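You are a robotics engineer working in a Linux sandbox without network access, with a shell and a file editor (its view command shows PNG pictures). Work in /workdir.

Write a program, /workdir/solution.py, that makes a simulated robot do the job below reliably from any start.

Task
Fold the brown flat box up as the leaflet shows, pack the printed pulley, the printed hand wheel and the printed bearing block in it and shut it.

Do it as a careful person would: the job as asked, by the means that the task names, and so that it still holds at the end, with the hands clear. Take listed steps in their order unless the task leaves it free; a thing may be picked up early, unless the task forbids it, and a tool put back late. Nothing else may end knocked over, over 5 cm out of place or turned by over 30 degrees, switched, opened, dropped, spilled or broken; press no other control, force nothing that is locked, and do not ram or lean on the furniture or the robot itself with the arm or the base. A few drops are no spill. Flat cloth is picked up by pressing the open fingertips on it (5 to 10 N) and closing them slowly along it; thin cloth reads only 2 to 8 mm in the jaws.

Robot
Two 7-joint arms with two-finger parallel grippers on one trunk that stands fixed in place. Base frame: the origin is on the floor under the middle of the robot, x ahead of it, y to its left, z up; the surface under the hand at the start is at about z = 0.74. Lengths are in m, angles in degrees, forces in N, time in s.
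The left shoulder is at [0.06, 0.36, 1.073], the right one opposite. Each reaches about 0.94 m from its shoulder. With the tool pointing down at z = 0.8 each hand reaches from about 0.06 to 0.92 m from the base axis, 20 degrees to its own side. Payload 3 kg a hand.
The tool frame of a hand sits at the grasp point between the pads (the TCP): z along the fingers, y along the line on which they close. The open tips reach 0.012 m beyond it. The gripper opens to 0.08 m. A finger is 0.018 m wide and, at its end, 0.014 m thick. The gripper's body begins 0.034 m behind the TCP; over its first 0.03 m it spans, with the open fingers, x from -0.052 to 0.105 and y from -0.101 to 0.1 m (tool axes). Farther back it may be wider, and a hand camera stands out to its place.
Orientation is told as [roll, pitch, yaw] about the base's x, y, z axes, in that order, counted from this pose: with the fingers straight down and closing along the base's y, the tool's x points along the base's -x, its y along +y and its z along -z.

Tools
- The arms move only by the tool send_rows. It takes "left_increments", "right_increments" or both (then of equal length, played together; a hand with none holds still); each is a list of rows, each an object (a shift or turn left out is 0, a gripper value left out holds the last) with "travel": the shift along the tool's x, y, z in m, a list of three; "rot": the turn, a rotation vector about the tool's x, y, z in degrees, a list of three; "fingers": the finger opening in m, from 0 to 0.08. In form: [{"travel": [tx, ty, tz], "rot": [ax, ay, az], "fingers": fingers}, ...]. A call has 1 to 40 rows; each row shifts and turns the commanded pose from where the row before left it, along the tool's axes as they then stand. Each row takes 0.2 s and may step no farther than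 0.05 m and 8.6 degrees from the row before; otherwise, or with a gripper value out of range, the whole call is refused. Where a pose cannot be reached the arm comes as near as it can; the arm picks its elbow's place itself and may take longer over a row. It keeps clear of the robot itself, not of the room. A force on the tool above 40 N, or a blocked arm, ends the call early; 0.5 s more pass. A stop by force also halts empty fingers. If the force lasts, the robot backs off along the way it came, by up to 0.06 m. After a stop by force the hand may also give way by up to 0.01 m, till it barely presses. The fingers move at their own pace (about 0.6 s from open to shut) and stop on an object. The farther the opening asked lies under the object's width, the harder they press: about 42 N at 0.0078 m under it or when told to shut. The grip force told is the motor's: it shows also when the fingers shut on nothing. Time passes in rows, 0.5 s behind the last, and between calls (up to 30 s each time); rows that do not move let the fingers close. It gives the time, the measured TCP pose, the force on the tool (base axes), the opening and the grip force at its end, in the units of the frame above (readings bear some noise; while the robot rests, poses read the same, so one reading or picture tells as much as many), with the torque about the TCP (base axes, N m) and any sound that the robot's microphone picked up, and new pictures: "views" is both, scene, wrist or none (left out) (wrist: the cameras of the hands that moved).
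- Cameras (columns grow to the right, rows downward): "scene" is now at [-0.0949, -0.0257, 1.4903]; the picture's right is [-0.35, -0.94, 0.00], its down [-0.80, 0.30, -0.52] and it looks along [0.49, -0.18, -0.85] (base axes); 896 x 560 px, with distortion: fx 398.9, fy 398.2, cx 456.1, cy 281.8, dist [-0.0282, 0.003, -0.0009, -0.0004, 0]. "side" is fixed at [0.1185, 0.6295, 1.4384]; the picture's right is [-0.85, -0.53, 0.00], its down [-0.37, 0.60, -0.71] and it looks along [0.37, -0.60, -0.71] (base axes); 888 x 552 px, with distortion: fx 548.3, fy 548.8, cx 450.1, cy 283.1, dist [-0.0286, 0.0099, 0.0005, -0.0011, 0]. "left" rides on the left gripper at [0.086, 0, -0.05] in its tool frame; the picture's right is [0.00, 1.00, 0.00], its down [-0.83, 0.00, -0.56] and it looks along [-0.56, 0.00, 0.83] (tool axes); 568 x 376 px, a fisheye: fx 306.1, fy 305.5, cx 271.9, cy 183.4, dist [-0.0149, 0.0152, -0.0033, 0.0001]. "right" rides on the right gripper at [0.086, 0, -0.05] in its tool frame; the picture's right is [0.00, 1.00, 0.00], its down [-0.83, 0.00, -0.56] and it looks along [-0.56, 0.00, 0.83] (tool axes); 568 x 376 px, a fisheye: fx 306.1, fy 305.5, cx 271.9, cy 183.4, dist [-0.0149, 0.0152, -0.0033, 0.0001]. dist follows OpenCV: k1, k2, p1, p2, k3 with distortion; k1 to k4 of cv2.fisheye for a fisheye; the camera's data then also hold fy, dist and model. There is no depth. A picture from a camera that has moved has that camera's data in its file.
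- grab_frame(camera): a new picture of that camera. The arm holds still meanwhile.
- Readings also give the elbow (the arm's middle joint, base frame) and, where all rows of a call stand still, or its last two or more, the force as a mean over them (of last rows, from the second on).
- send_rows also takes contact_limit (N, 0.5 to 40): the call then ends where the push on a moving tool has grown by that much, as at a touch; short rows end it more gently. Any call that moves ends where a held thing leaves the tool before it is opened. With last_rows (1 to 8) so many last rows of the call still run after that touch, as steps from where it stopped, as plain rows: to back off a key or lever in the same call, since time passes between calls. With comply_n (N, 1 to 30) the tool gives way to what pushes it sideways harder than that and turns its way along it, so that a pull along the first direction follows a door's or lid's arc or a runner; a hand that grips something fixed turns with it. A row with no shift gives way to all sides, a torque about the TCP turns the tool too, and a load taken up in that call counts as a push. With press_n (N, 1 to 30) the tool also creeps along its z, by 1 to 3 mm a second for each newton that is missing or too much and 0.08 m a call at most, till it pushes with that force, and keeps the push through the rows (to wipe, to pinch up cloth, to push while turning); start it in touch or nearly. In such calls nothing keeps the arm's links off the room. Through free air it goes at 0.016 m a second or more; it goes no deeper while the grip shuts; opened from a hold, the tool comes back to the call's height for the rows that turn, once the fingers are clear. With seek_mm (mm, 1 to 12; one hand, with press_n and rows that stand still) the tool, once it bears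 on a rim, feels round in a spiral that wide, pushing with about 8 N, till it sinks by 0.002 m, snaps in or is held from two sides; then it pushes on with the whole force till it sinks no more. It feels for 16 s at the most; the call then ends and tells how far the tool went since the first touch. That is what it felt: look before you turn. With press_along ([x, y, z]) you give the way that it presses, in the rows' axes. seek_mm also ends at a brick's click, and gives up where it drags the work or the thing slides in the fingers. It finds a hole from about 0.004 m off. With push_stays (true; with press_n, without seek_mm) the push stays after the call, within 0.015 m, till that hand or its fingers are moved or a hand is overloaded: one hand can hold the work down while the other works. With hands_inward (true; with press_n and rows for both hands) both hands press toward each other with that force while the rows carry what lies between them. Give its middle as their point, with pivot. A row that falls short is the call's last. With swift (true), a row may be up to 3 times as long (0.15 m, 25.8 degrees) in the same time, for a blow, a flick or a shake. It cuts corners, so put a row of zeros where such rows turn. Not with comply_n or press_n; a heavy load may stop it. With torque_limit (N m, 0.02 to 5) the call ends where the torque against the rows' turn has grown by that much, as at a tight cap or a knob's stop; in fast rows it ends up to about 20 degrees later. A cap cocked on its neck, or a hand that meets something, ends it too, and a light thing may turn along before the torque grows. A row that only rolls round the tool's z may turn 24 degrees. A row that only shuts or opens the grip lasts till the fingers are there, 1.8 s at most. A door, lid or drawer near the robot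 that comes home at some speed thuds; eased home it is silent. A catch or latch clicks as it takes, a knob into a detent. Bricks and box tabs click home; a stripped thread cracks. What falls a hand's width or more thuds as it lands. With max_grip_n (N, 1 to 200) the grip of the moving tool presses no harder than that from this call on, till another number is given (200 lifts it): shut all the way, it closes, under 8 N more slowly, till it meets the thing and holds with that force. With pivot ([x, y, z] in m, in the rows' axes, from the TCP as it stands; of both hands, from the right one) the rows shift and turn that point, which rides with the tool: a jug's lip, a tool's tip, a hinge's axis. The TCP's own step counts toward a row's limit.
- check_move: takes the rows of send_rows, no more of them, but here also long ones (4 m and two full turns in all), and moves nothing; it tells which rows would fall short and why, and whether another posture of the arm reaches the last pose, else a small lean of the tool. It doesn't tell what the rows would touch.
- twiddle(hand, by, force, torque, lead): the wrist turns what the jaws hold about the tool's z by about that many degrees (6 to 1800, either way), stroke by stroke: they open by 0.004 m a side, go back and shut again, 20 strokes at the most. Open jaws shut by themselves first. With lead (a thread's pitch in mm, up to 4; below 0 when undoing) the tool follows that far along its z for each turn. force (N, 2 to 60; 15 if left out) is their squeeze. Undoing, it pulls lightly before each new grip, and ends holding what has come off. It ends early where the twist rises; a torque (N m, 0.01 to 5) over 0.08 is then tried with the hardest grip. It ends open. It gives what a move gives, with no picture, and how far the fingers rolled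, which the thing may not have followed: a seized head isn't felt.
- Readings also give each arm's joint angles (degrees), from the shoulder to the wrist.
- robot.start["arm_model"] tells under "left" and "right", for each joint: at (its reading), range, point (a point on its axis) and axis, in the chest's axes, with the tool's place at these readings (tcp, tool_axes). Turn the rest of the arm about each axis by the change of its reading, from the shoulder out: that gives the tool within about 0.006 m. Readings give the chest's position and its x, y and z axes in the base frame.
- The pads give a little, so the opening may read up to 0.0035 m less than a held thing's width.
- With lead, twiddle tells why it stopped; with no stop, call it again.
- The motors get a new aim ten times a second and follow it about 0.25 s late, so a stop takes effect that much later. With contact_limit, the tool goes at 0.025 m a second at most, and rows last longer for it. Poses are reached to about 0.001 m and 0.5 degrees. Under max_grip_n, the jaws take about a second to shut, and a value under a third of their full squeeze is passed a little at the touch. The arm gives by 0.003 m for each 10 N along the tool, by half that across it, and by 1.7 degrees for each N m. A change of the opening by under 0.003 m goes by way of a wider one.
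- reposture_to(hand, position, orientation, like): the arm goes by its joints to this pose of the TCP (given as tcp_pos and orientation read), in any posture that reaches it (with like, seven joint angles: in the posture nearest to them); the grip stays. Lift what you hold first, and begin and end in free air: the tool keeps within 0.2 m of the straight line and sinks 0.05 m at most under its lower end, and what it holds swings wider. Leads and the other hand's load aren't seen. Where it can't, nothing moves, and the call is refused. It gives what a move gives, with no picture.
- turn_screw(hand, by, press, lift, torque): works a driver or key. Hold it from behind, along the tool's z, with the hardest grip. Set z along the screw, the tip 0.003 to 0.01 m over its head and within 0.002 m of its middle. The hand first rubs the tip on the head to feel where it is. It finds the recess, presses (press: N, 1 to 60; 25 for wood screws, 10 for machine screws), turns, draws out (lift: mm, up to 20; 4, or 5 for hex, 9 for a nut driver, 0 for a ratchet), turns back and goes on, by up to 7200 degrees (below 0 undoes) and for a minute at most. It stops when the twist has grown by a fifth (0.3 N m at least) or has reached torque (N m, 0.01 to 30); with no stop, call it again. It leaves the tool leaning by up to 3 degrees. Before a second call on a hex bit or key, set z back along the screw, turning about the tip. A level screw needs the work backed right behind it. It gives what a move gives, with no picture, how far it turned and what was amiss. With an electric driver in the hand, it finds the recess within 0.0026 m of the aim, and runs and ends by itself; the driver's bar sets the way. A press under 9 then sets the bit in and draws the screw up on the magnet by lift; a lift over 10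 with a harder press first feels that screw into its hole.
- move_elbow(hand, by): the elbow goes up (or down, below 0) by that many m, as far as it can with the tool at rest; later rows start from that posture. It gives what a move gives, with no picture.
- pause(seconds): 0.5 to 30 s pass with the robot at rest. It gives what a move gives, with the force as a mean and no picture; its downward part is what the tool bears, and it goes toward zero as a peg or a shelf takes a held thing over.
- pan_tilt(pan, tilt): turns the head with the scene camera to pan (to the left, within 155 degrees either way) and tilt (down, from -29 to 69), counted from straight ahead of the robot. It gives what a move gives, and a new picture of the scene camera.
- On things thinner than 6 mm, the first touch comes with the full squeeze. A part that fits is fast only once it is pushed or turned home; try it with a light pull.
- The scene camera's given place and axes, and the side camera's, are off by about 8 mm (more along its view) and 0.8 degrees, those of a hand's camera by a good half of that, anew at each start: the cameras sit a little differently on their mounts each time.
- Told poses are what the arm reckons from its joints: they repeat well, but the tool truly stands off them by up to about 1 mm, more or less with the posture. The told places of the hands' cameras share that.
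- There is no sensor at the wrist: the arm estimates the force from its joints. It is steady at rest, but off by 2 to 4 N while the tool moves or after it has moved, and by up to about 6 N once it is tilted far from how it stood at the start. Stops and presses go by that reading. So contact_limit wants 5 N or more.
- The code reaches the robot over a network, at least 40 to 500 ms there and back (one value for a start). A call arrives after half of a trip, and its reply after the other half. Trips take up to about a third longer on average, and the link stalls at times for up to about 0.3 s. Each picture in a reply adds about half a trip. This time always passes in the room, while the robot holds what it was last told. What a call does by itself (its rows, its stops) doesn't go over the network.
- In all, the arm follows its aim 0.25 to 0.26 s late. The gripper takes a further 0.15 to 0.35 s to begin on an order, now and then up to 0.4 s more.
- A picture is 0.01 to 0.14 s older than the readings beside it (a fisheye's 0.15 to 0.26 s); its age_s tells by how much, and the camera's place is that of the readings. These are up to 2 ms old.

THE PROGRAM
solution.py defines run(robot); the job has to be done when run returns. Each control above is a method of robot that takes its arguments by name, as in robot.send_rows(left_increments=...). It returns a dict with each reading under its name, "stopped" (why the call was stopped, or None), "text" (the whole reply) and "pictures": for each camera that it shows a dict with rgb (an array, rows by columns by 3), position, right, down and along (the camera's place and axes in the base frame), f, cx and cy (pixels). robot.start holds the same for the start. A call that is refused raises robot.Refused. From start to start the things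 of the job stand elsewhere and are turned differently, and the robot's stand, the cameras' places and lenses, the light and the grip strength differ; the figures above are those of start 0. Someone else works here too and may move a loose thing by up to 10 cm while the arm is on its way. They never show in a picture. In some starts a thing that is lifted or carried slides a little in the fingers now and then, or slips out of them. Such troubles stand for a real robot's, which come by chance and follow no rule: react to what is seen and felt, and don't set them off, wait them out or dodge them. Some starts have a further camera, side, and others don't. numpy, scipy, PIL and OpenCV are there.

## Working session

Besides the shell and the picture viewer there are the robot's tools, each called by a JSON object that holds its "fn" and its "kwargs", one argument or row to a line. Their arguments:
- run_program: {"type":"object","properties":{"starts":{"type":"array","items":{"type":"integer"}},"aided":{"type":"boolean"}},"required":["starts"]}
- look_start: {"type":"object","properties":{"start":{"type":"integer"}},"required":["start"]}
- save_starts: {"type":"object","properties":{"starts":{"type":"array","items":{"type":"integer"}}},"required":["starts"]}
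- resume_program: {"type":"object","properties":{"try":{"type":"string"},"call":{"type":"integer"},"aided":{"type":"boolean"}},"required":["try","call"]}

Start 0 reads:
clock: 0.0
left_tcp_pos: [0.5861, 0.0376, 1.0154]
left_orientation: [0.0, 0.0, 0.0]
left_ft_force: [0.0, 0.0, 0.0]
left_ft_torque: [0.0, 0.0, 0.0]
left_gripper_width: 0.08
left_grasp_force: 0.0
left_joint angles: [26.6, 14.8, 5.3, 107.5, -1.6, 57.8, 32.6]
left_elbow: [0.2, 0.2809, 1.357]
right_tcp_pos: [0.5046, -0.3428, 1.0253]
right_orientation: [0.0, 0.0, 0.0]
right_ft_force: [0.0, 0.0, 0.0]
right_ft_torque: [0.0, 0.0, 0.0]
right_gripper_width: 0.08
right_grasp_force: 0.1
right_joint angles: [0.6, -14.4, 1.5, 141.7, 0.4, 52.7, 1.8]
right_elbow: [0.061, -0.3579, 1.4001]
chest position: [0.0001, 0.0001, 1.0729]
chest axes: [[1.0, 0.0004, 0.0], [-0.0004, 1.0, 0.0], [0.0, 0.0, 1.0]]
head pan, tilt: [-20.3, 58.6]
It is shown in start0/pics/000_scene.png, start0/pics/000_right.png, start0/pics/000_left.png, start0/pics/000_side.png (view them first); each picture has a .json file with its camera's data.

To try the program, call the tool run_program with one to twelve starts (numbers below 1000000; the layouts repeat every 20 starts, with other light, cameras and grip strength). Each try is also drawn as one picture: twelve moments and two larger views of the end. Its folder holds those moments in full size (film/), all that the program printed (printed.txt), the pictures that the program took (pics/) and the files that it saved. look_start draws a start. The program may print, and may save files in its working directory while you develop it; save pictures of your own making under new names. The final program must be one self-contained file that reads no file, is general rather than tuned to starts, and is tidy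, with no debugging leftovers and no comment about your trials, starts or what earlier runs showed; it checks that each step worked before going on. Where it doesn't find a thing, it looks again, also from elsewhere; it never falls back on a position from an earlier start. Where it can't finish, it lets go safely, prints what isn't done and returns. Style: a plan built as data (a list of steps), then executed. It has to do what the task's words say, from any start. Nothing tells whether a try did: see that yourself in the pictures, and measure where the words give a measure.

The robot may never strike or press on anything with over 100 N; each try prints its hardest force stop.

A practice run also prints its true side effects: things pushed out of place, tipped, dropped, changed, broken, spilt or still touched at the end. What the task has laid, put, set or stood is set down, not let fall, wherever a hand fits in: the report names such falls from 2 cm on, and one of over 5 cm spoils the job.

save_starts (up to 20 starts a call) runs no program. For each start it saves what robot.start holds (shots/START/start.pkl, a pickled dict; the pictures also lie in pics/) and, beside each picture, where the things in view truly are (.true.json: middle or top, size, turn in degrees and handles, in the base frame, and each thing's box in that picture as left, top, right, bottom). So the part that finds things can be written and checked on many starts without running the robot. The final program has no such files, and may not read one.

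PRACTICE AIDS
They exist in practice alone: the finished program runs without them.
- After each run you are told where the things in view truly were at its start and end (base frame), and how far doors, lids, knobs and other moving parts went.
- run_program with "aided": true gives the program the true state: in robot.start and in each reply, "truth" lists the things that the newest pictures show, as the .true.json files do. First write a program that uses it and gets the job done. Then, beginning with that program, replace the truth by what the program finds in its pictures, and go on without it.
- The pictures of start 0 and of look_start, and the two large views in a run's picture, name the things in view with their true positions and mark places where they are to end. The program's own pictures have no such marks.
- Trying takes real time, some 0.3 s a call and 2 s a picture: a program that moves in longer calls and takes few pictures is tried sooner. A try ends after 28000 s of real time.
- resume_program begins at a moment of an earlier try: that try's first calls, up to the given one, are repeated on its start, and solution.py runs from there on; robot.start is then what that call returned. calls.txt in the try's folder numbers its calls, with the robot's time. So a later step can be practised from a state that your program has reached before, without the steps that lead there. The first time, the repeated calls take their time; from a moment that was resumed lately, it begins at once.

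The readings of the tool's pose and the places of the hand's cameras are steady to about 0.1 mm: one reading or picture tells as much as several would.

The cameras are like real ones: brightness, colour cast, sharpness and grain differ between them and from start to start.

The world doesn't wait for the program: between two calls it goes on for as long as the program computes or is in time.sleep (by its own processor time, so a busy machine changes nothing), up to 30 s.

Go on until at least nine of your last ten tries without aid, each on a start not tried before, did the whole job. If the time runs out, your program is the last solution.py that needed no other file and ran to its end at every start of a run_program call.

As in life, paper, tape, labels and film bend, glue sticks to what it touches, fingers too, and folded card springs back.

```bash
cd /workdir; ls -laR . | head -50; nproc; free -g; python3 -c "import cv2, numpy, scipy; print(cv2.__version__, numpy.__version__, scipy.__version__)"
```

```text
.:
total 16
drwxr-xr-x  4 agent agent 4096 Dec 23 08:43 .
drwxr-xr-x 22 root  root  4096 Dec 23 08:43 ..
drwxr-xr-x  2 agent agent 4096 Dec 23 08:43 pics
drwxr-xr-x  3 agent agent 4096 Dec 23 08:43 start0

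./pics:
total 8
drwxr-xr-x 2 agent agent 4096 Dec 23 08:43 .
drwxr-xr-x 4 agent agent 4096 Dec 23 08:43 ..

./start0:
total 12
drwxr-xr-x 3 agent agent 4096 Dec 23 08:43 .
drwxr-xr-x 4 agent agent 4096 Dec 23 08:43 ..
drwxr-xr-x 2 agent agent 4096 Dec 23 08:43 pics

./start0/pics:
total 1980
drwxr-xr-x 2 agent agent   4096 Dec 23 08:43 .
drwxr-xr-x 3 agent agent   4096 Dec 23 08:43 ..
-rw-r--r-- 1 agent agent    272 Jan  1  1970 000_left.json
-rw-r--r-- 1 agent agent 274589 Jan  1  1970 000_left.png
-rw-r--r-- 1 agent agent    273 Jan  1  1970 000_right.json
-rw-r--r-- 1 agent agent 324664 Jan  1  1970 000_right.png
-rw-r--r-- 1 agent agent    279 Jan  1  1970 000_scene.json
-rw-r--r-- 1 agent agent 758664 Jan  1  1970 000_scene.png
-rw-r--r-- 1 agent agent    278 Jan  1  1970 000_side.json
-rw-r--r-- 1 agent agent 632611 Jan  1  1970 000_side.png
2
               total        used        free      shared  buff/cache   available
Mem:               3           0           3           0           0           3
Swap:              0           0           0
4.12.0 2.3.5 1.16.1
```

View /workdir/start0/pics/000_scene.png

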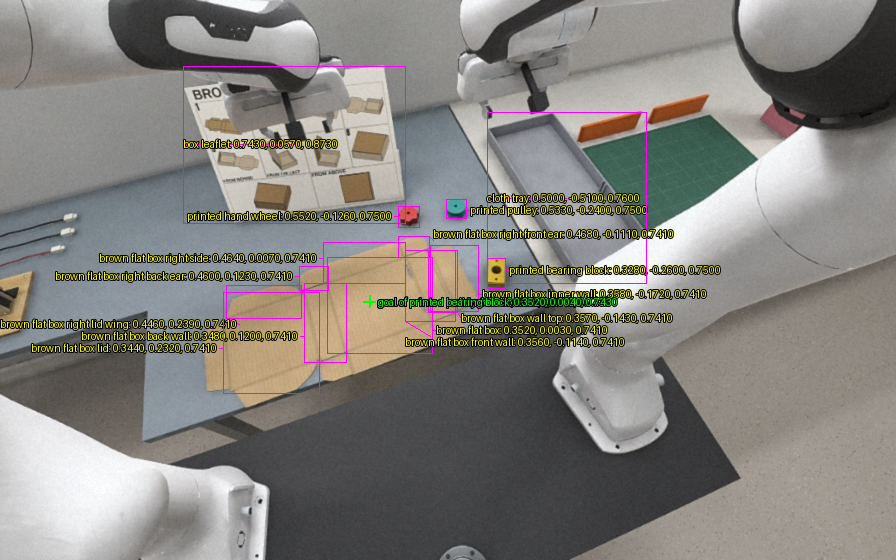

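View /workdir/start0/pics/000_right.png

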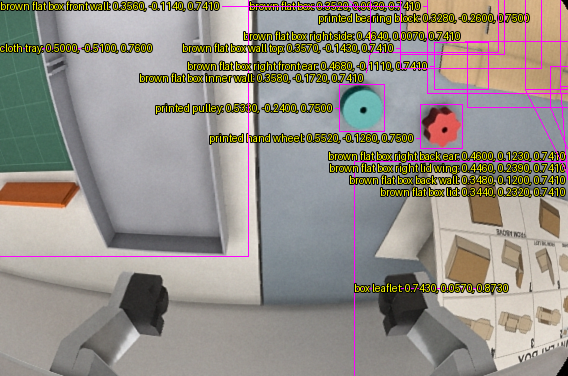

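View /workdir/start0/pics/000_left.png

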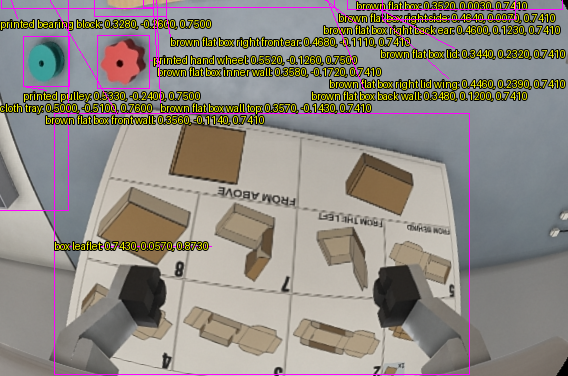

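View /workdir/start0/pics/000_side.png

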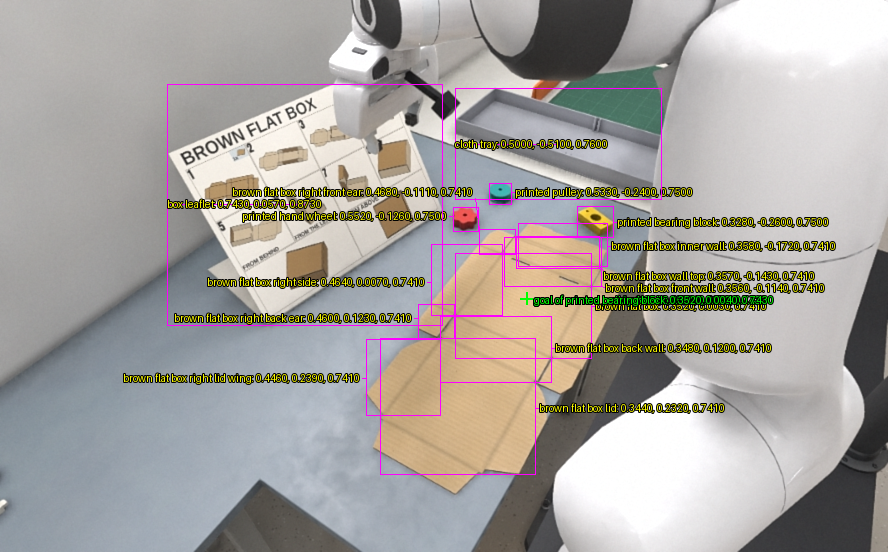

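{"fn": "save_starts", "kwargs": {
  "starts": [0,1,2,3,4,5,6,7,8,9,10,11,12,13,14,15,16,17,18,19]
}}

```text
shots/0: start.pkl, pics/000_scene.true.json, pics/000_right.true.json, pics/000_left.true.json, pics/000_side.true.json
shots/1: start.pkl, pics/000_scene.true.json, pics/000_right.true.json, pics/000_left.true.json, pics/000_side.true.json
shots/2: start.pkl, pics/000_scene.true.json, pics/000_right.true.json, pics/000_left.true.json, pics/000_side.true.json
shots/3: start.pkl, pics/000_scene.true.json, pics/000_right.true.json, pics/000_left.true.json, pics/000_side.true.json
shots/4: start.pkl, pics/000_scene.true.json, pics/000_right.true.json, pics/000_left.true.json, pics/000_side.true.json
shots/5: start.pkl, pics/000_scene.true.json, pics/000_right.true.json, pics/000_left.true.json, pics/000_side.true.json
shots/6: start.pkl, pics/000_scene.true.json, pics/000_right.true.json, pics/000_left.true.json, pics/000_side.true.json
shots/7: start.pkl, pics/000_scene.true.json, pics/000_right.true.json, pics/000_left.true.json, pics/000_side.true.json
shots/8: start.pkl, pics/000_scene.true.json, pics/000_right.true.json, pics/000_left.true.json, pics/000_side.true.json
shots/9: start.pkl, pics/000_scene.true.json, pics/000_right.true.json, pics/000_left.true.json, pics/000_side.true.json
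shots/10: start.pkl, pics/000_scene.true.json, pics/000_right.true.json, pics/000_left.true.json, pics/000_side.true.json
shots/11: start.pkl, pics/000_scene.true.json, pics/000_right.true.json, pics/000_left.true.json, pics/000_side.true.json
shots/12: start.pkl, pics/000_scene.true.json, pics/000_right.true.json, pics/000_left.true.json, pics/000_side.true.json
shots/13: start.pkl, pics/000_scene.true.json, pics/000_right.true.json, pics/000_left.true.json, pics/000_side.true.json
shots/14: start.pkl, pics/000_scene.true.json, pics/000_right.true.json, pics/000_left.true.json, pics/000_side.true.json
shots/15: start.pkl, pics/000_scene.true.json, pics/000_right.true.json, pics/000_left.true.json, pics/000_side.true.json
shots/16: start.pkl, pics/000_scene.true.json, pics/000_right.true.json, pics/000_left.true.json, pics/000_side.true.json
shots/17: start.pkl, pics/000_scene.true.json, pics/000_right.true.json, pics/000_left.true.json, pics/000_side.true.json
shots/18: start.pkl, pics/000_scene.true.json, pics/000_right.true.json, pics/000_left.true.json, pics/000_side.true.json
shots/19: start.pkl, pics/000_scene.true.json, pics/000_right.true.json, pics/000_left.true.json, pics/000_side.true.json
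```

```bash
cd /workdir; cat start0/pics/*.json; ls -R shots | head -40
```

```text
{"position": [0.4999, 0.0373, 1.0652], "right": [-0.0012, 1.0, 0.0005], "down": [0.8277, 0.0007, 0.5612], "along": [0.5612, 0.0011, -0.8277], "f": 306.1, "cx": 271.9, "cy": 183.4, "fy": 305.5, "dist": [-0.0149, 0.0152, -0.0033, 0.0001], "model": "fisheye", "age_s": 0.199}{"position": [0.4182, -0.3442, 1.0764], "right": [-0.0019, 1.0, -0.0002], "down": [0.8281, 0.0017, 0.5605], "along": [0.5605, 0.0009, -0.8281], "f": 306.1, "cx": 271.9, "cy": 183.4, "fy": 305.5, "dist": [-0.0149, 0.0152, -0.0033, 0.0001], "model": "fisheye", "age_s": 0.18}{"position": [-0.0949, -0.0257, 1.4903], "right": [-0.3474, -0.9377, 0.0], "down": [-0.8001, 0.2964, -0.5215], "along": [0.489, -0.1811, -0.8533], "f": 398.9, "cx": 456.1, "cy": 281.8, "fy": 398.2, "dist": [-0.0282, 0.003, -0.0009, -0.0004, 0], "model": "radial", "age_s": 0.017}{"position": [0.1185, 0.6295, 1.4384], "right": [-0.8491, -0.5282, 0.0], "down": [-0.3742, 0.6015, -0.7058], "along": [0.3728, -0.5993, -0.7084], "f": 548.3, "cx": 450.1, "cy": 283.1, "fy": 548.8, "dist": [-0.0286, 0.0099, 0.0005, -0.0011, 0], "model": "radial", "age_s": 0.026}shots:
0
1
10
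11
12
13
14
15
16
17
18
19
2
3
4
5
6
7
8
9

shots/0:
pics
start.pkl

shots/0/pics:
000_left.json
000_left.png
000_left.true.json
000_right.json
000_right.png
000_right.true.json
000_scene.json
000_scene.png
000_scene.true.json
000_side.json
000_side.png
000_side.true.json
```

```bash
cd /workdir; cat shots/0/pics/000_scene.true.json; echo; python3 -c "
import pickle
s=pickle.load(open('shots/0/start.pkl','rb'))
for k,v in s.items():
    if k=='pictures':
        for c,p in v.items(): print(c,{a:(b if a!='rgb' else b.shape) for a,b in p.items()})
    else: print(k,':',v)
"
```

```text
{"time_s": 0.0, "things": [{"name": "brown flat box", "centre": [0.352, 0.003, 0.741], "size": [0.173, 0.183, 0.003], "yaw": 2.0, "tilt": 0, "foot_top_z": [0.74, 0.743], "box": [327, 257, 432, 353]}, {"name": "printed pulley", "centre": [0.533, -0.24, 0.75], "size": [0.048, 0.048, 0.02], "yaw": 66.0, "tilt": 0, "foot_top_z": [0.74, 0.76], "box": [446, 199, 466, 218]}, {"name": "brown flat box inside", "top": [0.352, 0.004, 0.743], "size": [0.146, 0.146], "yaw": 2.0}, {"name": "printed hand wheel", "centre": [0.552, -0.126, 0.75], "size": [0.05, 0.049, 0.02], "yaw": -145.0, "tilt": 0, "foot_top_z": [0.74, 0.76], "box": [398, 206, 419, 227]}, {"name": "printed bearing block", "centre": [0.328, -0.26, 0.75], "size": [0.064, 0.036, 0.02], "yaw": 156.0, "tilt": 0, "foot_top_z": [0.74, 0.76], "box": [487, 258, 505, 288]}, {"name": "box leaflet", "centre": [0.743, 0.057, 0.873], "size": [0.42, 0.193, 0.265], "yaw": -101.0, "tilt": 0, "foot_top_z": [0.74, 1.005], "box": [183, 66, 405, 223]}, {"name": "brown flat box right side", "centre": [0.464, 0.007, 0.741], "moves": "turns", "axis": [0.04, -1.0, 0.0], "pivot": [0.439, 0.006, 0.741], "now": 0.0, "shut_open": [90.0, 0.0], "box": [323, 242, 405,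 283]}, {"name": "brown flat box right back ear", "centre": [0.46, 0.123, 0.741], "handles": [[0.455, 0.145, 0.741]], "moves": "turns", "axis": [1.0, 0.04, 0.0], "pivot": [0.462, 0.095, 0.741], "now": 0.0, "shut_open": [90.0, 0.0], "box": [299, 266, 328, 290]}, {"name": "cloth tray", "centre": [0.5, -0.51, 0.76], "size": [0.2, 0.5, 0.04], "yaw": -90.0, "tilt": 0, "foot_top_z": [0.74, 0.78], "box": [487, 112, 646, 283]}, {"name": "brown flat box right front ear", "centre": [0.468, -0.111, 0.741], "handles": [[0.465, -0.134, 0.741]], "moves": "turns", "axis": [-1.0, -0.04, 0.0], "pivot": [0.468, -0.081, 0.741], "now": -0.0, "shut_open": [90.0, 0.0], "box": [398, 236, 429, 257]}, {"name": "brown flat box inner wall", "centre": [0.358, -0.172, 0.741], "handles": [[0.359, -0.189, 0.741]], "moves": "turns", "axis": [-1.0, -0.04, 0.0], "pivot": [0.358, -0.147, 0.741], "now": 0.0, "shut_open": [90.0, 0.0], "box": [430, 245, 478, 311]}, {"name": "brown flat box right lid wing", "centre": [0.446, 0.239, 0.741], "handles": [[0.461, 0.251, 0.741]], "moves": "turns", "axis": [0.04, -1.0, 0.0], "pivot": [0.426, 0.235, 0.741], "now": 0.0, "shut_open": [90.0, 0.0], "box": [226, 285, 301, 318]}, {"name": "brown flat box back wall", "centre": [0.348, 0.12, 0.741], "moves": "turns", "axis": [1.0, 0.04, 0.0], "pivot": [0.349, 0.094, 0.741], "now": -0.0, "shut_open": [90.0, 0.0], "box": [304, 283, 346, 362]}, {"name": "brown flat box wall top", "centre": [0.357, -0.143, 0.741], "moves": "turns", "axis": [-1.0, -0.04, 0.0], "pivot": [0.357, -0.14, 0.741], "now": -0.0, "shut_open": [90.0, 0.0], "box": [428, 250, 457, 312]}, {"name": "brown flat box front wall", "centre": [0.356, -0.114, 0.741], "moves": "turns", "axis": [-1.0, -0.04, 0.0], "pivot": [0.356, -0.089, 0.741], "now": -0.0, "shut_open":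 [90.0, 0.0], "box": [405, 250, 455, 321]}, {"name": "brown flat box lid", "centre": [0.344, 0.232, 0.741], "moves": "turns", "axis": [1.0, 0.04, 0.0], "pivot": [0.347, 0.145, 0.741], "now": 0.0, "shut_open": [90.0, 0.0], "box": [223, 292, 319, 393]}]}
stopped : None
text : clock: 0.0
left_tcp_pos: [0.5861, 0.0376, 1.0154]
left_orientation: [0.0, 0.0, 0.0]
left_ft_force: [0.0, 0.0, 0.0]
left_ft_torque: [0.0, 0.0, 0.0]
left_gripper_width: 0.08
left_grasp_force: 0.0
left_joint angles: [26.6, 14.8, 5.3, 107.5, -1.6, 57.8, 32.6]
left_elbow: [0.2, 0.2809, 1.357]
right_tcp_pos: [0.5046, -0.3428, 1.0253]
right_orientation: [0.0, 0.0, 0.0]
right_ft_force: [0.0, 0.0, 0.0]
right_ft_torque: [0.0, 0.0, 0.0]
right_gripper_width: 0.08
right_grasp_force: 0.1
right_joint angles: [0.6, -14.4, 1.5, 141.7, 0.4, 52.7, 1.8]
right_elbow: [0.061, -0.3579, 1.4001]
chest position: [0.0001, 0.0001, 1.0729]
chest axes: [[1.0, 0.0004, 0.0], [-0.0004, 1.0, 0.0], [0.0, 0.0, 1.0]]
head pan, tilt: [-20.3, 58.6]
clock : 0.0
left_tcp_pos : [0.5861, 0.0376, 1.0154]
left_orientation : [0.0, 0.0, 0.0]
left_ft_force : [0.0, 0.0, 0.0]
left_ft_torque : [0.0, 0.0, 0.0]
left_gripper_width : 0.08
left_grasp_force : 0.0
left_joint angles : [26.6, 14.8, 5.3, 107.5, -1.6, 57.8, 32.6]
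left_elbow : [0.2, 0.2809, 1.357]
right_tcp_pos : [0.5046, -0.3428, 1.0253]
right_orientation : [0.0, 0.0, 0.0]
right_ft_force : [0.0, 0.0, 0.0]
right_ft_torque : [0.0, 0.0, 0.0]
right_gripper_width : 0.08
right_grasp_force : 0.1
right_joint angles : [0.6, -14.4, 1.5, 141.7, 0.4, 52.7, 1.8]
right_elbow : [0.061, -0.3579, 1.4001]
chest position : [0.0001, 0.0001, 1.0729]
chest axes : [[1.0, 0.0004, 0.0], [-0.0004, 1.0, 0.0], [0.0, 0.0, 1.0]]
head pan, tilt : [-20.3, 58.6]
scene {'position': array([-0.0949, -0.0257,  1.4903]), 'right': array([-0.3474, -0.9377,  0.    ]), 'down': array([-0.8001,  0.2964, -0.5215]), 'along': array([ 0.489 , -0.1811, -0.8533]), 'f': 398.9, 'cx': 456.1, 'cy': 281.8, 'fy': 398.2, 'dist': array([-0.0282,  0.003 , -0.0009, -0.0004,  0.    ]), 'model': 'radial', 'age_s': 0.017, 'rgb': (560, 896, 3)}
right {'position': array([ 0.4182, -0.3442,  1.0764]), 'right': array([-1.9e-03,  1.0e+00, -2.0e-04]), 'down': array([0.8281, 0.0017, 0.5605]), 'along': array([ 0.5605,  0.0009, -0.8281]), 'f': 306.1, 'cx': 271.9, 'cy': 183.4, 'fy': 305.5, 'dist': array([-0.0149,  0.0152, -0.0033,  0.0001]), 'model': 'fisheye', 'age_s': 0.18, 'rgb': (376, 568, 3)}
left {'position': array([0.4999, 0.0373, 1.0652]), 'right': array([-1.2e-03,  1.0e+00,  5.0e-04]), 'down': array([8.277e-01, 7.000e-04, 5.612e-01]), 'along': array([ 0.5612,  0.0011, -0.8277]), 'f': 306.1, 'cx': 271.9, 'cy': 183.4, 'fy': 305.5, 'dist': array([-0.0149,  0.0152, -0.0033,  0.0001]), 'model': 'fisheye', 'age_s': 0.199, 'rgb': (376, 568, 3)}
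side {'position': array([0.1185, 0.6295, 1.4384]), 'right': array([-0.8491, -0.5282,  0.    ]), 'down': array([-0.3742,  0.6015, -0.7058]), 'along': array([ 0.3728, -0.5993, -0.7084]), 'f': 548.3, 'cx': 450.1, 'cy': 283.1, 'fy': 548.8, 'dist': array([-0.0286,  0.0099,  0.0005, -0.0011,  0.    ]), 'model': 'radial', 'age_s': 0.026, 'rgb': (552, 888, 3)}
arm_model : {'left': {'at': [26.61, 14.83, 5.3, 107.48, -1.63, 57.77, 32.58], 'range': [[-164.0, 164.0], [-99.0, 99.0], [-164.0, 164.0], [6.0, 174.0], [-164.0, 164.0], [-33.0, 179.0], [-209.0, 119.0]], 'point': [[0.06, 0.36, 0.0], [0.06, 0.36, 0.0], [0.1323, 0.3238, 0.3055], [0.1999, 0.2814, 0.2845], [0.5119, 0.0847, 0.1494], [0.5119, 0.0847, 0.1494], [0.5861, 0.0374, 0.0424]], 'axis': [[0.0, 0.0, -1.0], [0.4479, 0.8941, 0.0], [-0.2288, 0.1146, -0.9667], [0.5257, 0.8503, -0.0236], [-0.7128, 0.4555, 0.5334], [0.5387, 0.8425, 0.0004], [-0.0002, -0.0003, 1.0]], 'slides': [False, False, False, False, False, False, False], 'tcp': [0.5861, 0.0374, -0.0576], 'tool_axes': [[-1.0, 0.0003, -0.0002], [0.0003, 1.0, 0.0003], [0.0002, 0.0003, -1.0]]}, 'right': {'at': [0.61, -14.39, 1.53, 141.71, 0.45, 52.73, 1.79], 'range': [[-164.0, 164.0], [-99.0, 99.0], [-164.0, 164.0], [6.0, 174.0], [-164.0, 164.0], [-33.0, 179.0], [-209.0, 119.0]], 'point': [[0.06, -0.36, 0.0], [0.06, -0.36, 0.0], [-0.0186, -0.3608, 0.3061], [0.0613, -0.3578, 0.3266], [0.4165, -0.3459, 0.1594], [0.4165, -0.3459, 0.1594], [0.5044, -0.3432, 0.0523]], 'axis': [[0.0, 0.0, 1.0], [-0.0106, 0.9999, 0.0], [-0.2486, -0.0026, 0.9686], [-0.0365, 0.9993, -0.0066], [0.7948, 0.025, -0.6063], [-0.0317, 0.9995, -0.0004], [-0.0008, -0.0004, -1.0]], 'slides': [False, False, False, False, False, False, False], 'tcp': [0.5043, -0.3432, -0.0477], 'tool_axes': [[-1.0, -0.0005, 0.0008],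 [-0.0005, 1.0, -0.0004], [-0.0008, -0.0004, -1.0]]}}
```

View /workdir/shots/0/pics/000_side.png

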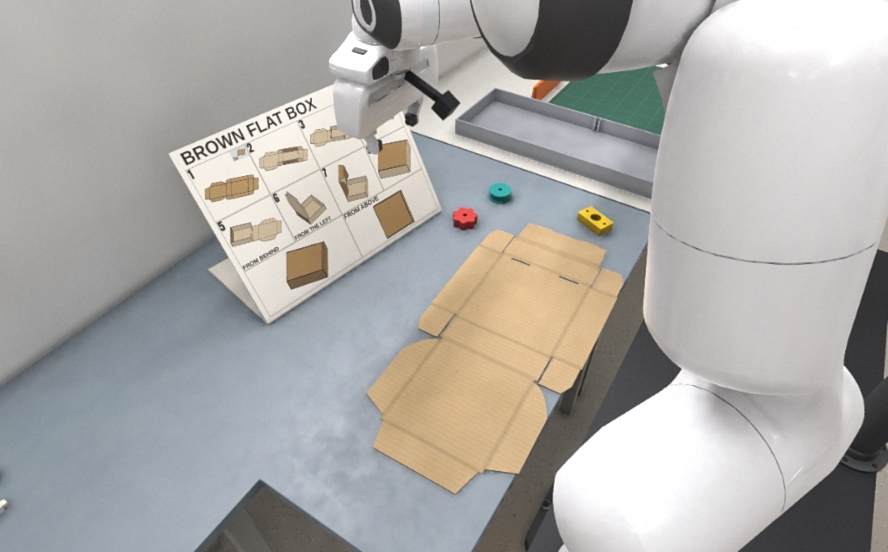

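```bash
cd /workdir; mkdir -p dev; cat > dev/montage.py <<'E'
import sys, cv2, numpy as np
def montage(files, out, cols=3, scale=1.0, labels=None):
    ims=[cv2.imread(f) if isinstance(f,str) else f for f in files]
    ims=[cv2.resize(i,None,fx=scale,fy=scale,interpolation=cv2.INTER_AREA if scale<1 else cv2.INTER_CUBIC) for i in ims]
    h=max(i.shape[0] for i in ims); w=max(i.shape[1] for i in ims)
    rows=(len(ims)+cols-1)//cols
    M=np.zeros((rows*h,cols*w,3),np.uint8)
    for k,i in enumerate(ims):
        r,c=divmod(k,cols)
        M[r*h:r*h+i.shape[0],c*w:c*w+i.shape[1]]=i
        if labels: cv2.putText(M,str(labels[k]),(c*w+5,r*h+20),0,0.6,(0,255,255),2)
    cv2.imwrite(out,M)
if __name__=='__main__':
    montage(sys.argv[4:],sys.argv[1],int(sys.argv[2]),float(sys.argv[3]),[f.split('/')[-1] for f in sys.argv[4:]])
E
python3 -c "
import sys; sys.path.insert(0,'dev')
from montage import montage
montage([f'shots/{i}/pics/000_scene.png' for i in range(0,10)],'dev/m0.png',3,0.7,list(range(10)))
montage([f'shots/{i}/pics/000_scene.png' for i in range(10,20)],'dev/m1.png',3,0.7,list(range(10,20)))
import json,glob
for i in range(20):
    T={}
    for f in glob.glob(f'shots/{i}/pics/*.true.json'):
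        for t in json.load(open(f))['things']: T[t['name']]=t
    print(i,[ (n.replace('printed ','').replace('brown flat ',''),t['centre'][:2],t['size'],t['yaw']) for n,t in T.items() if 'size' in t and 'centre' in t and ('printed' in n or 'box' in n)])
    print('    others', [(n,t.get('centre')) for n,t in T.items() if not ('printed' in n or 'box' in n)])
"
```

```text
0 [('box', [0.352, 0.003], [0.173, 0.183, 0.003], 2.0), ('pulley', [0.533, -0.24], [0.048, 0.048, 0.02], 66.0), ('hand wheel', [0.552, -0.126], [0.05, 0.049, 0.02], -145.0), ('bearing block', [0.328, -0.26], [0.064, 0.036, 0.02], 156.0), ('box leaflet', [0.743, 0.057], [0.42, 0.193, 0.265], -101.0)]
    others [('cloth tray', [0.5, -0.51, 0.76])]
1 [('box', [0.525, 0.082], [0.173, 0.183, 0.003], 32.0), ('pulley', [0.72, -0.213], [0.048, 0.048, 0.02], 57.0), ('hand wheel', [0.568, -0.245], [0.05, 0.049, 0.02], -73.0), ('bearing block', [0.542, -0.161], [0.064, 0.036, 0.02], 73.0)]
    others [('cloth tray', [0.65, -0.46, 0.76])]
2 [('box', [0.466, 0.125], [0.173, 0.183, 0.003], 25.0), ('pulley', [0.415, -0.152], [0.048, 0.048, 0.02], 15.0), ('hand wheel', [0.559, -0.13], [0.05, 0.049, 0.02], 149.0), ('bearing block', [0.698, -0.115], [0.064, 0.036, 0.02], -3.0)]
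    others [('cloth tray', [0.6, -0.36, 0.76])]
3 [('box', [0.401, 0.124], [0.173, 0.183, 0.003], 6.0), ('pulley', [0.312, -0.058], [0.048, 0.048, 0.02], 125.0), ('hand wheel', [0.354, -0.17], [0.05, 0.049, 0.02], -12.0), ('bearing block', [0.579, -0.106], [0.064, 0.036, 0.02], -42.0), ('box leaflet', [0.758, 0.164], [0.42, 0.193, 0.265], -93.0)]
    others [('cloth tray', [0.55, -0.36, 0.76])]
4 [('box', [0.518, 0.104], [0.173, 0.183, 0.003], -8.0), ('pulley', [0.4, -0.256], [0.048, 0.048, 0.02], -48.0), ('hand wheel', [0.506, -0.191], [0.05, 0.049, 0.02], 146.0), ('bearing block', [0.721, -0.093], [0.064, 0.036, 0.02], 88.0)]
    others [('cloth tray', [0.6, -0.46, 0.76])]
5 [('box', [0.555, 0.124], [0.173, 0.183, 0.003], 6.0), ('pulley', [0.663, -0.204], [0.048, 0.048, 0.02], -30.0), ('hand wheel', [0.557, -0.196], [0.05, 0.049, 0.02], 151.0), ('bearing block', [0.431, -0.112], [0.064, 0.036, 0.02], -19.0), ('box leaflet', [0.883, 0.145], [0.42, 0.193, 0.265], -80.0)]
    others []
6 [('box', [0.473, 0.158], [0.173, 0.183, 0.003], 23.0), ('pulley', [0.465, -0.104], [0.048, 0.048, 0.02], -101.0), ('hand wheel', [0.62, -0.118], [0.05, 0.049, 0.02], -46.0), ('bearing block', [0.377, -0.167], [0.064, 0.036, 0.02], -99.0), ('box leaflet', [0.747, 0.258], [0.42, 0.193, 0.265], -84.0)]
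    others [('cloth tray', [0.55, -0.41, 0.76])]
7 [('box', [0.398, 0.258], [0.173, 0.183, 0.003], 2.0), ('pulley', [0.32, -0.148], [0.048, 0.048, 0.02], 18.0), ('hand wheel', [0.402, -0.069], [0.05, 0.049, 0.02], 58.0), ('bearing block', [0.503, -0.024], [0.064, 0.036, 0.02], -43.0), ('box leaflet', [0.705, 0.276], [0.42, 0.193, 0.265], -88.0)]
    others []
8 [('box', [0.474, 0.153], [0.173, 0.183, 0.003], -4.0), ('pulley', [0.322, -0.022], [0.048, 0.048, 0.02], -141.0), ('hand wheel', [0.454, -0.104], [0.05, 0.049, 0.02], 96.0), ('bearing block', [0.615, -0.074], [0.064, 0.036, 0.02], -101.0), ('box leaflet', [0.744, 0.329], [0.42, 0.193, 0.265], -91.0)]
    others [('cloth tray', [0.55, -0.36, 0.76])]
9 [('box', [0.425, 0.117], [0.173, 0.183, 0.003], 10.0), ('pulley', [0.607, -0.095], [0.048, 0.048, 0.02], -88.0), ('hand wheel', [0.494, -0.201], [0.05, 0.049, 0.02], -50.0), ('bearing block', [0.665, -0.013], [0.064, 0.036, 0.02], 104.0), ('box leaflet', [0.768, 0.288], [0.42, 0.193, 0.265], -107.0)]
    others [('cloth tray', [0.55, -0.36, 0.76])]
10 [('box', [0.456, 0.218], [0.173, 0.183, 0.003], -20.0), ('pulley', [0.368, -0.083], [0.048, 0.048, 0.02], 8.0), ('hand wheel', [0.642, -0.064], [0.05, 0.049, 0.02], 177.0), ('bearing block', [0.507, -0.045], [0.064, 0.036, 0.02], -58.0), ('box leaflet', [0.845, 0.228], [0.42, 0.193, 0.265], -85.0)]
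    others [('cloth tray', [0.55, -0.36, 0.76])]
11 [('box', [0.504, 0.071], [0.173, 0.183, 0.003], 23.0), ('pulley', [0.504, -0.215], [0.048, 0.048, 0.02], 12.0), ('hand wheel', [0.642, -0.23], [0.05, 0.049, 0.02], -98.0), ('bearing block', [0.632, -0.156], [0.064, 0.036, 0.02], 180.0)]
    others [('cloth tray', [0.6, -0.46, 0.76])]
12 [('box', [0.413, 0.177], [0.173, 0.183, 0.003], 12.0), ('pulley', [0.363, -0.192], [0.048, 0.048, 0.02], -153.0), ('hand wheel', [0.459, -0.192], [0.05, 0.049, 0.02], -171.0), ('bearing block', [0.547, -0.089], [0.064, 0.036, 0.02], -57.0), ('box leaflet', [0.805, 0.195], [0.42, 0.193, 0.265], -82.0)]
    others [('cloth tray', [0.55, -0.41, 0.76])]
13 [('box', [0.581, 0.018], [0.173, 0.183, 0.003], -14.0), ('pulley', [0.43, -0.225], [0.048, 0.048, 0.02], -163.0), ('hand wheel', [0.535, -0.248], [0.05, 0.049, 0.02], 37.0), ('bearing block', [0.728, -0.228], [0.064, 0.036, 0.02], 48.0), ('box leaflet', [0.877, 0.109], [0.42, 0.193, 0.265], -92.0)]
    others [('cloth tray', [0.65, -0.46, 0.76])]
14 [('box', [0.514, 0.09], [0.173, 0.183, 0.003], 19.0), ('pulley', [0.399, -0.136], [0.048, 0.048, 0.02], 107.0), ('hand wheel', [0.51, -0.175], [0.05, 0.049, 0.02], 3.0), ('bearing block', [0.639, -0.158], [0.064, 0.036, 0.02], 139.0)]
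    others [('cloth tray', [0.55, -0.41, 0.76])]
15 [('box', [0.527, 0.221], [0.173, 0.183, 0.003], 29.0), ('pulley', [0.451, -0.059], [0.048, 0.048, 0.02], 36.0), ('hand wheel', [0.526, -0.152], [0.05, 0.049, 0.02], 12.0), ('bearing block', [0.608, -0.09], [0.064, 0.036, 0.02], -23.0)]
    others [('cloth tray', [0.65, -0.36, 0.76])]
16 [('box', [0.441, 0.073], [0.173, 0.183, 0.003], -8.0), ('pulley', [0.598, -0.199], [0.048, 0.048, 0.02], 79.0), ('hand wheel', [0.49, -0.208], [0.05, 0.049, 0.02], 126.0), ('bearing block', [0.356, -0.19], [0.064, 0.036, 0.02], 83.0), ('box leaflet', [0.825, 0.062], [0.42, 0.193, 0.265], -99.0)]
    others [('cloth tray', [0.55, -0.46, 0.76])]
17 [('box', [0.541, 0.047], [0.173, 0.183, 0.003], -6.0), ('pulley', [0.489, -0.195], [0.048, 0.048, 0.02], 79.0), ('hand wheel', [0.329, -0.038], [0.05, 0.049, 0.02], 79.0), ('bearing block', [0.318, -0.224], [0.064, 0.036, 0.02], -141.0), ('box leaflet', [0.817, 0.159], [0.42, 0.193, 0.265], -97.0)]
    others [('cloth tray', [0.55, -0.41, 0.76])]
18 [('box', [0.398, 0.236], [0.173, 0.183, 0.003], 6.0), ('pulley', [0.562, -0.145], [0.048, 0.048, 0.02], -159.0), ('hand wheel', [0.374, -0.085], [0.05, 0.049, 0.02], -14.0), ('bearing block', [0.326, -0.18], [0.064, 0.036, 0.02], -1.0)]
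    others []
19 [('box', [0.47, 0.148], [0.173, 0.183, 0.003], 4.0), ('pulley', [0.408, -0.113], [0.048, 0.048, 0.02], 156.0), ('hand wheel', [0.658, -0.16], [0.05, 0.049, 0.02], -15.0), ('bearing block', [0.673, -0.05], [0.064, 0.036, 0.02], 145.0), ('box leaflet', [0.799, 0.336], [0.42, 0.193, 0.265], -90.0)]
    others [('cloth tray', [0.6, -0.36, 0.76])]
```

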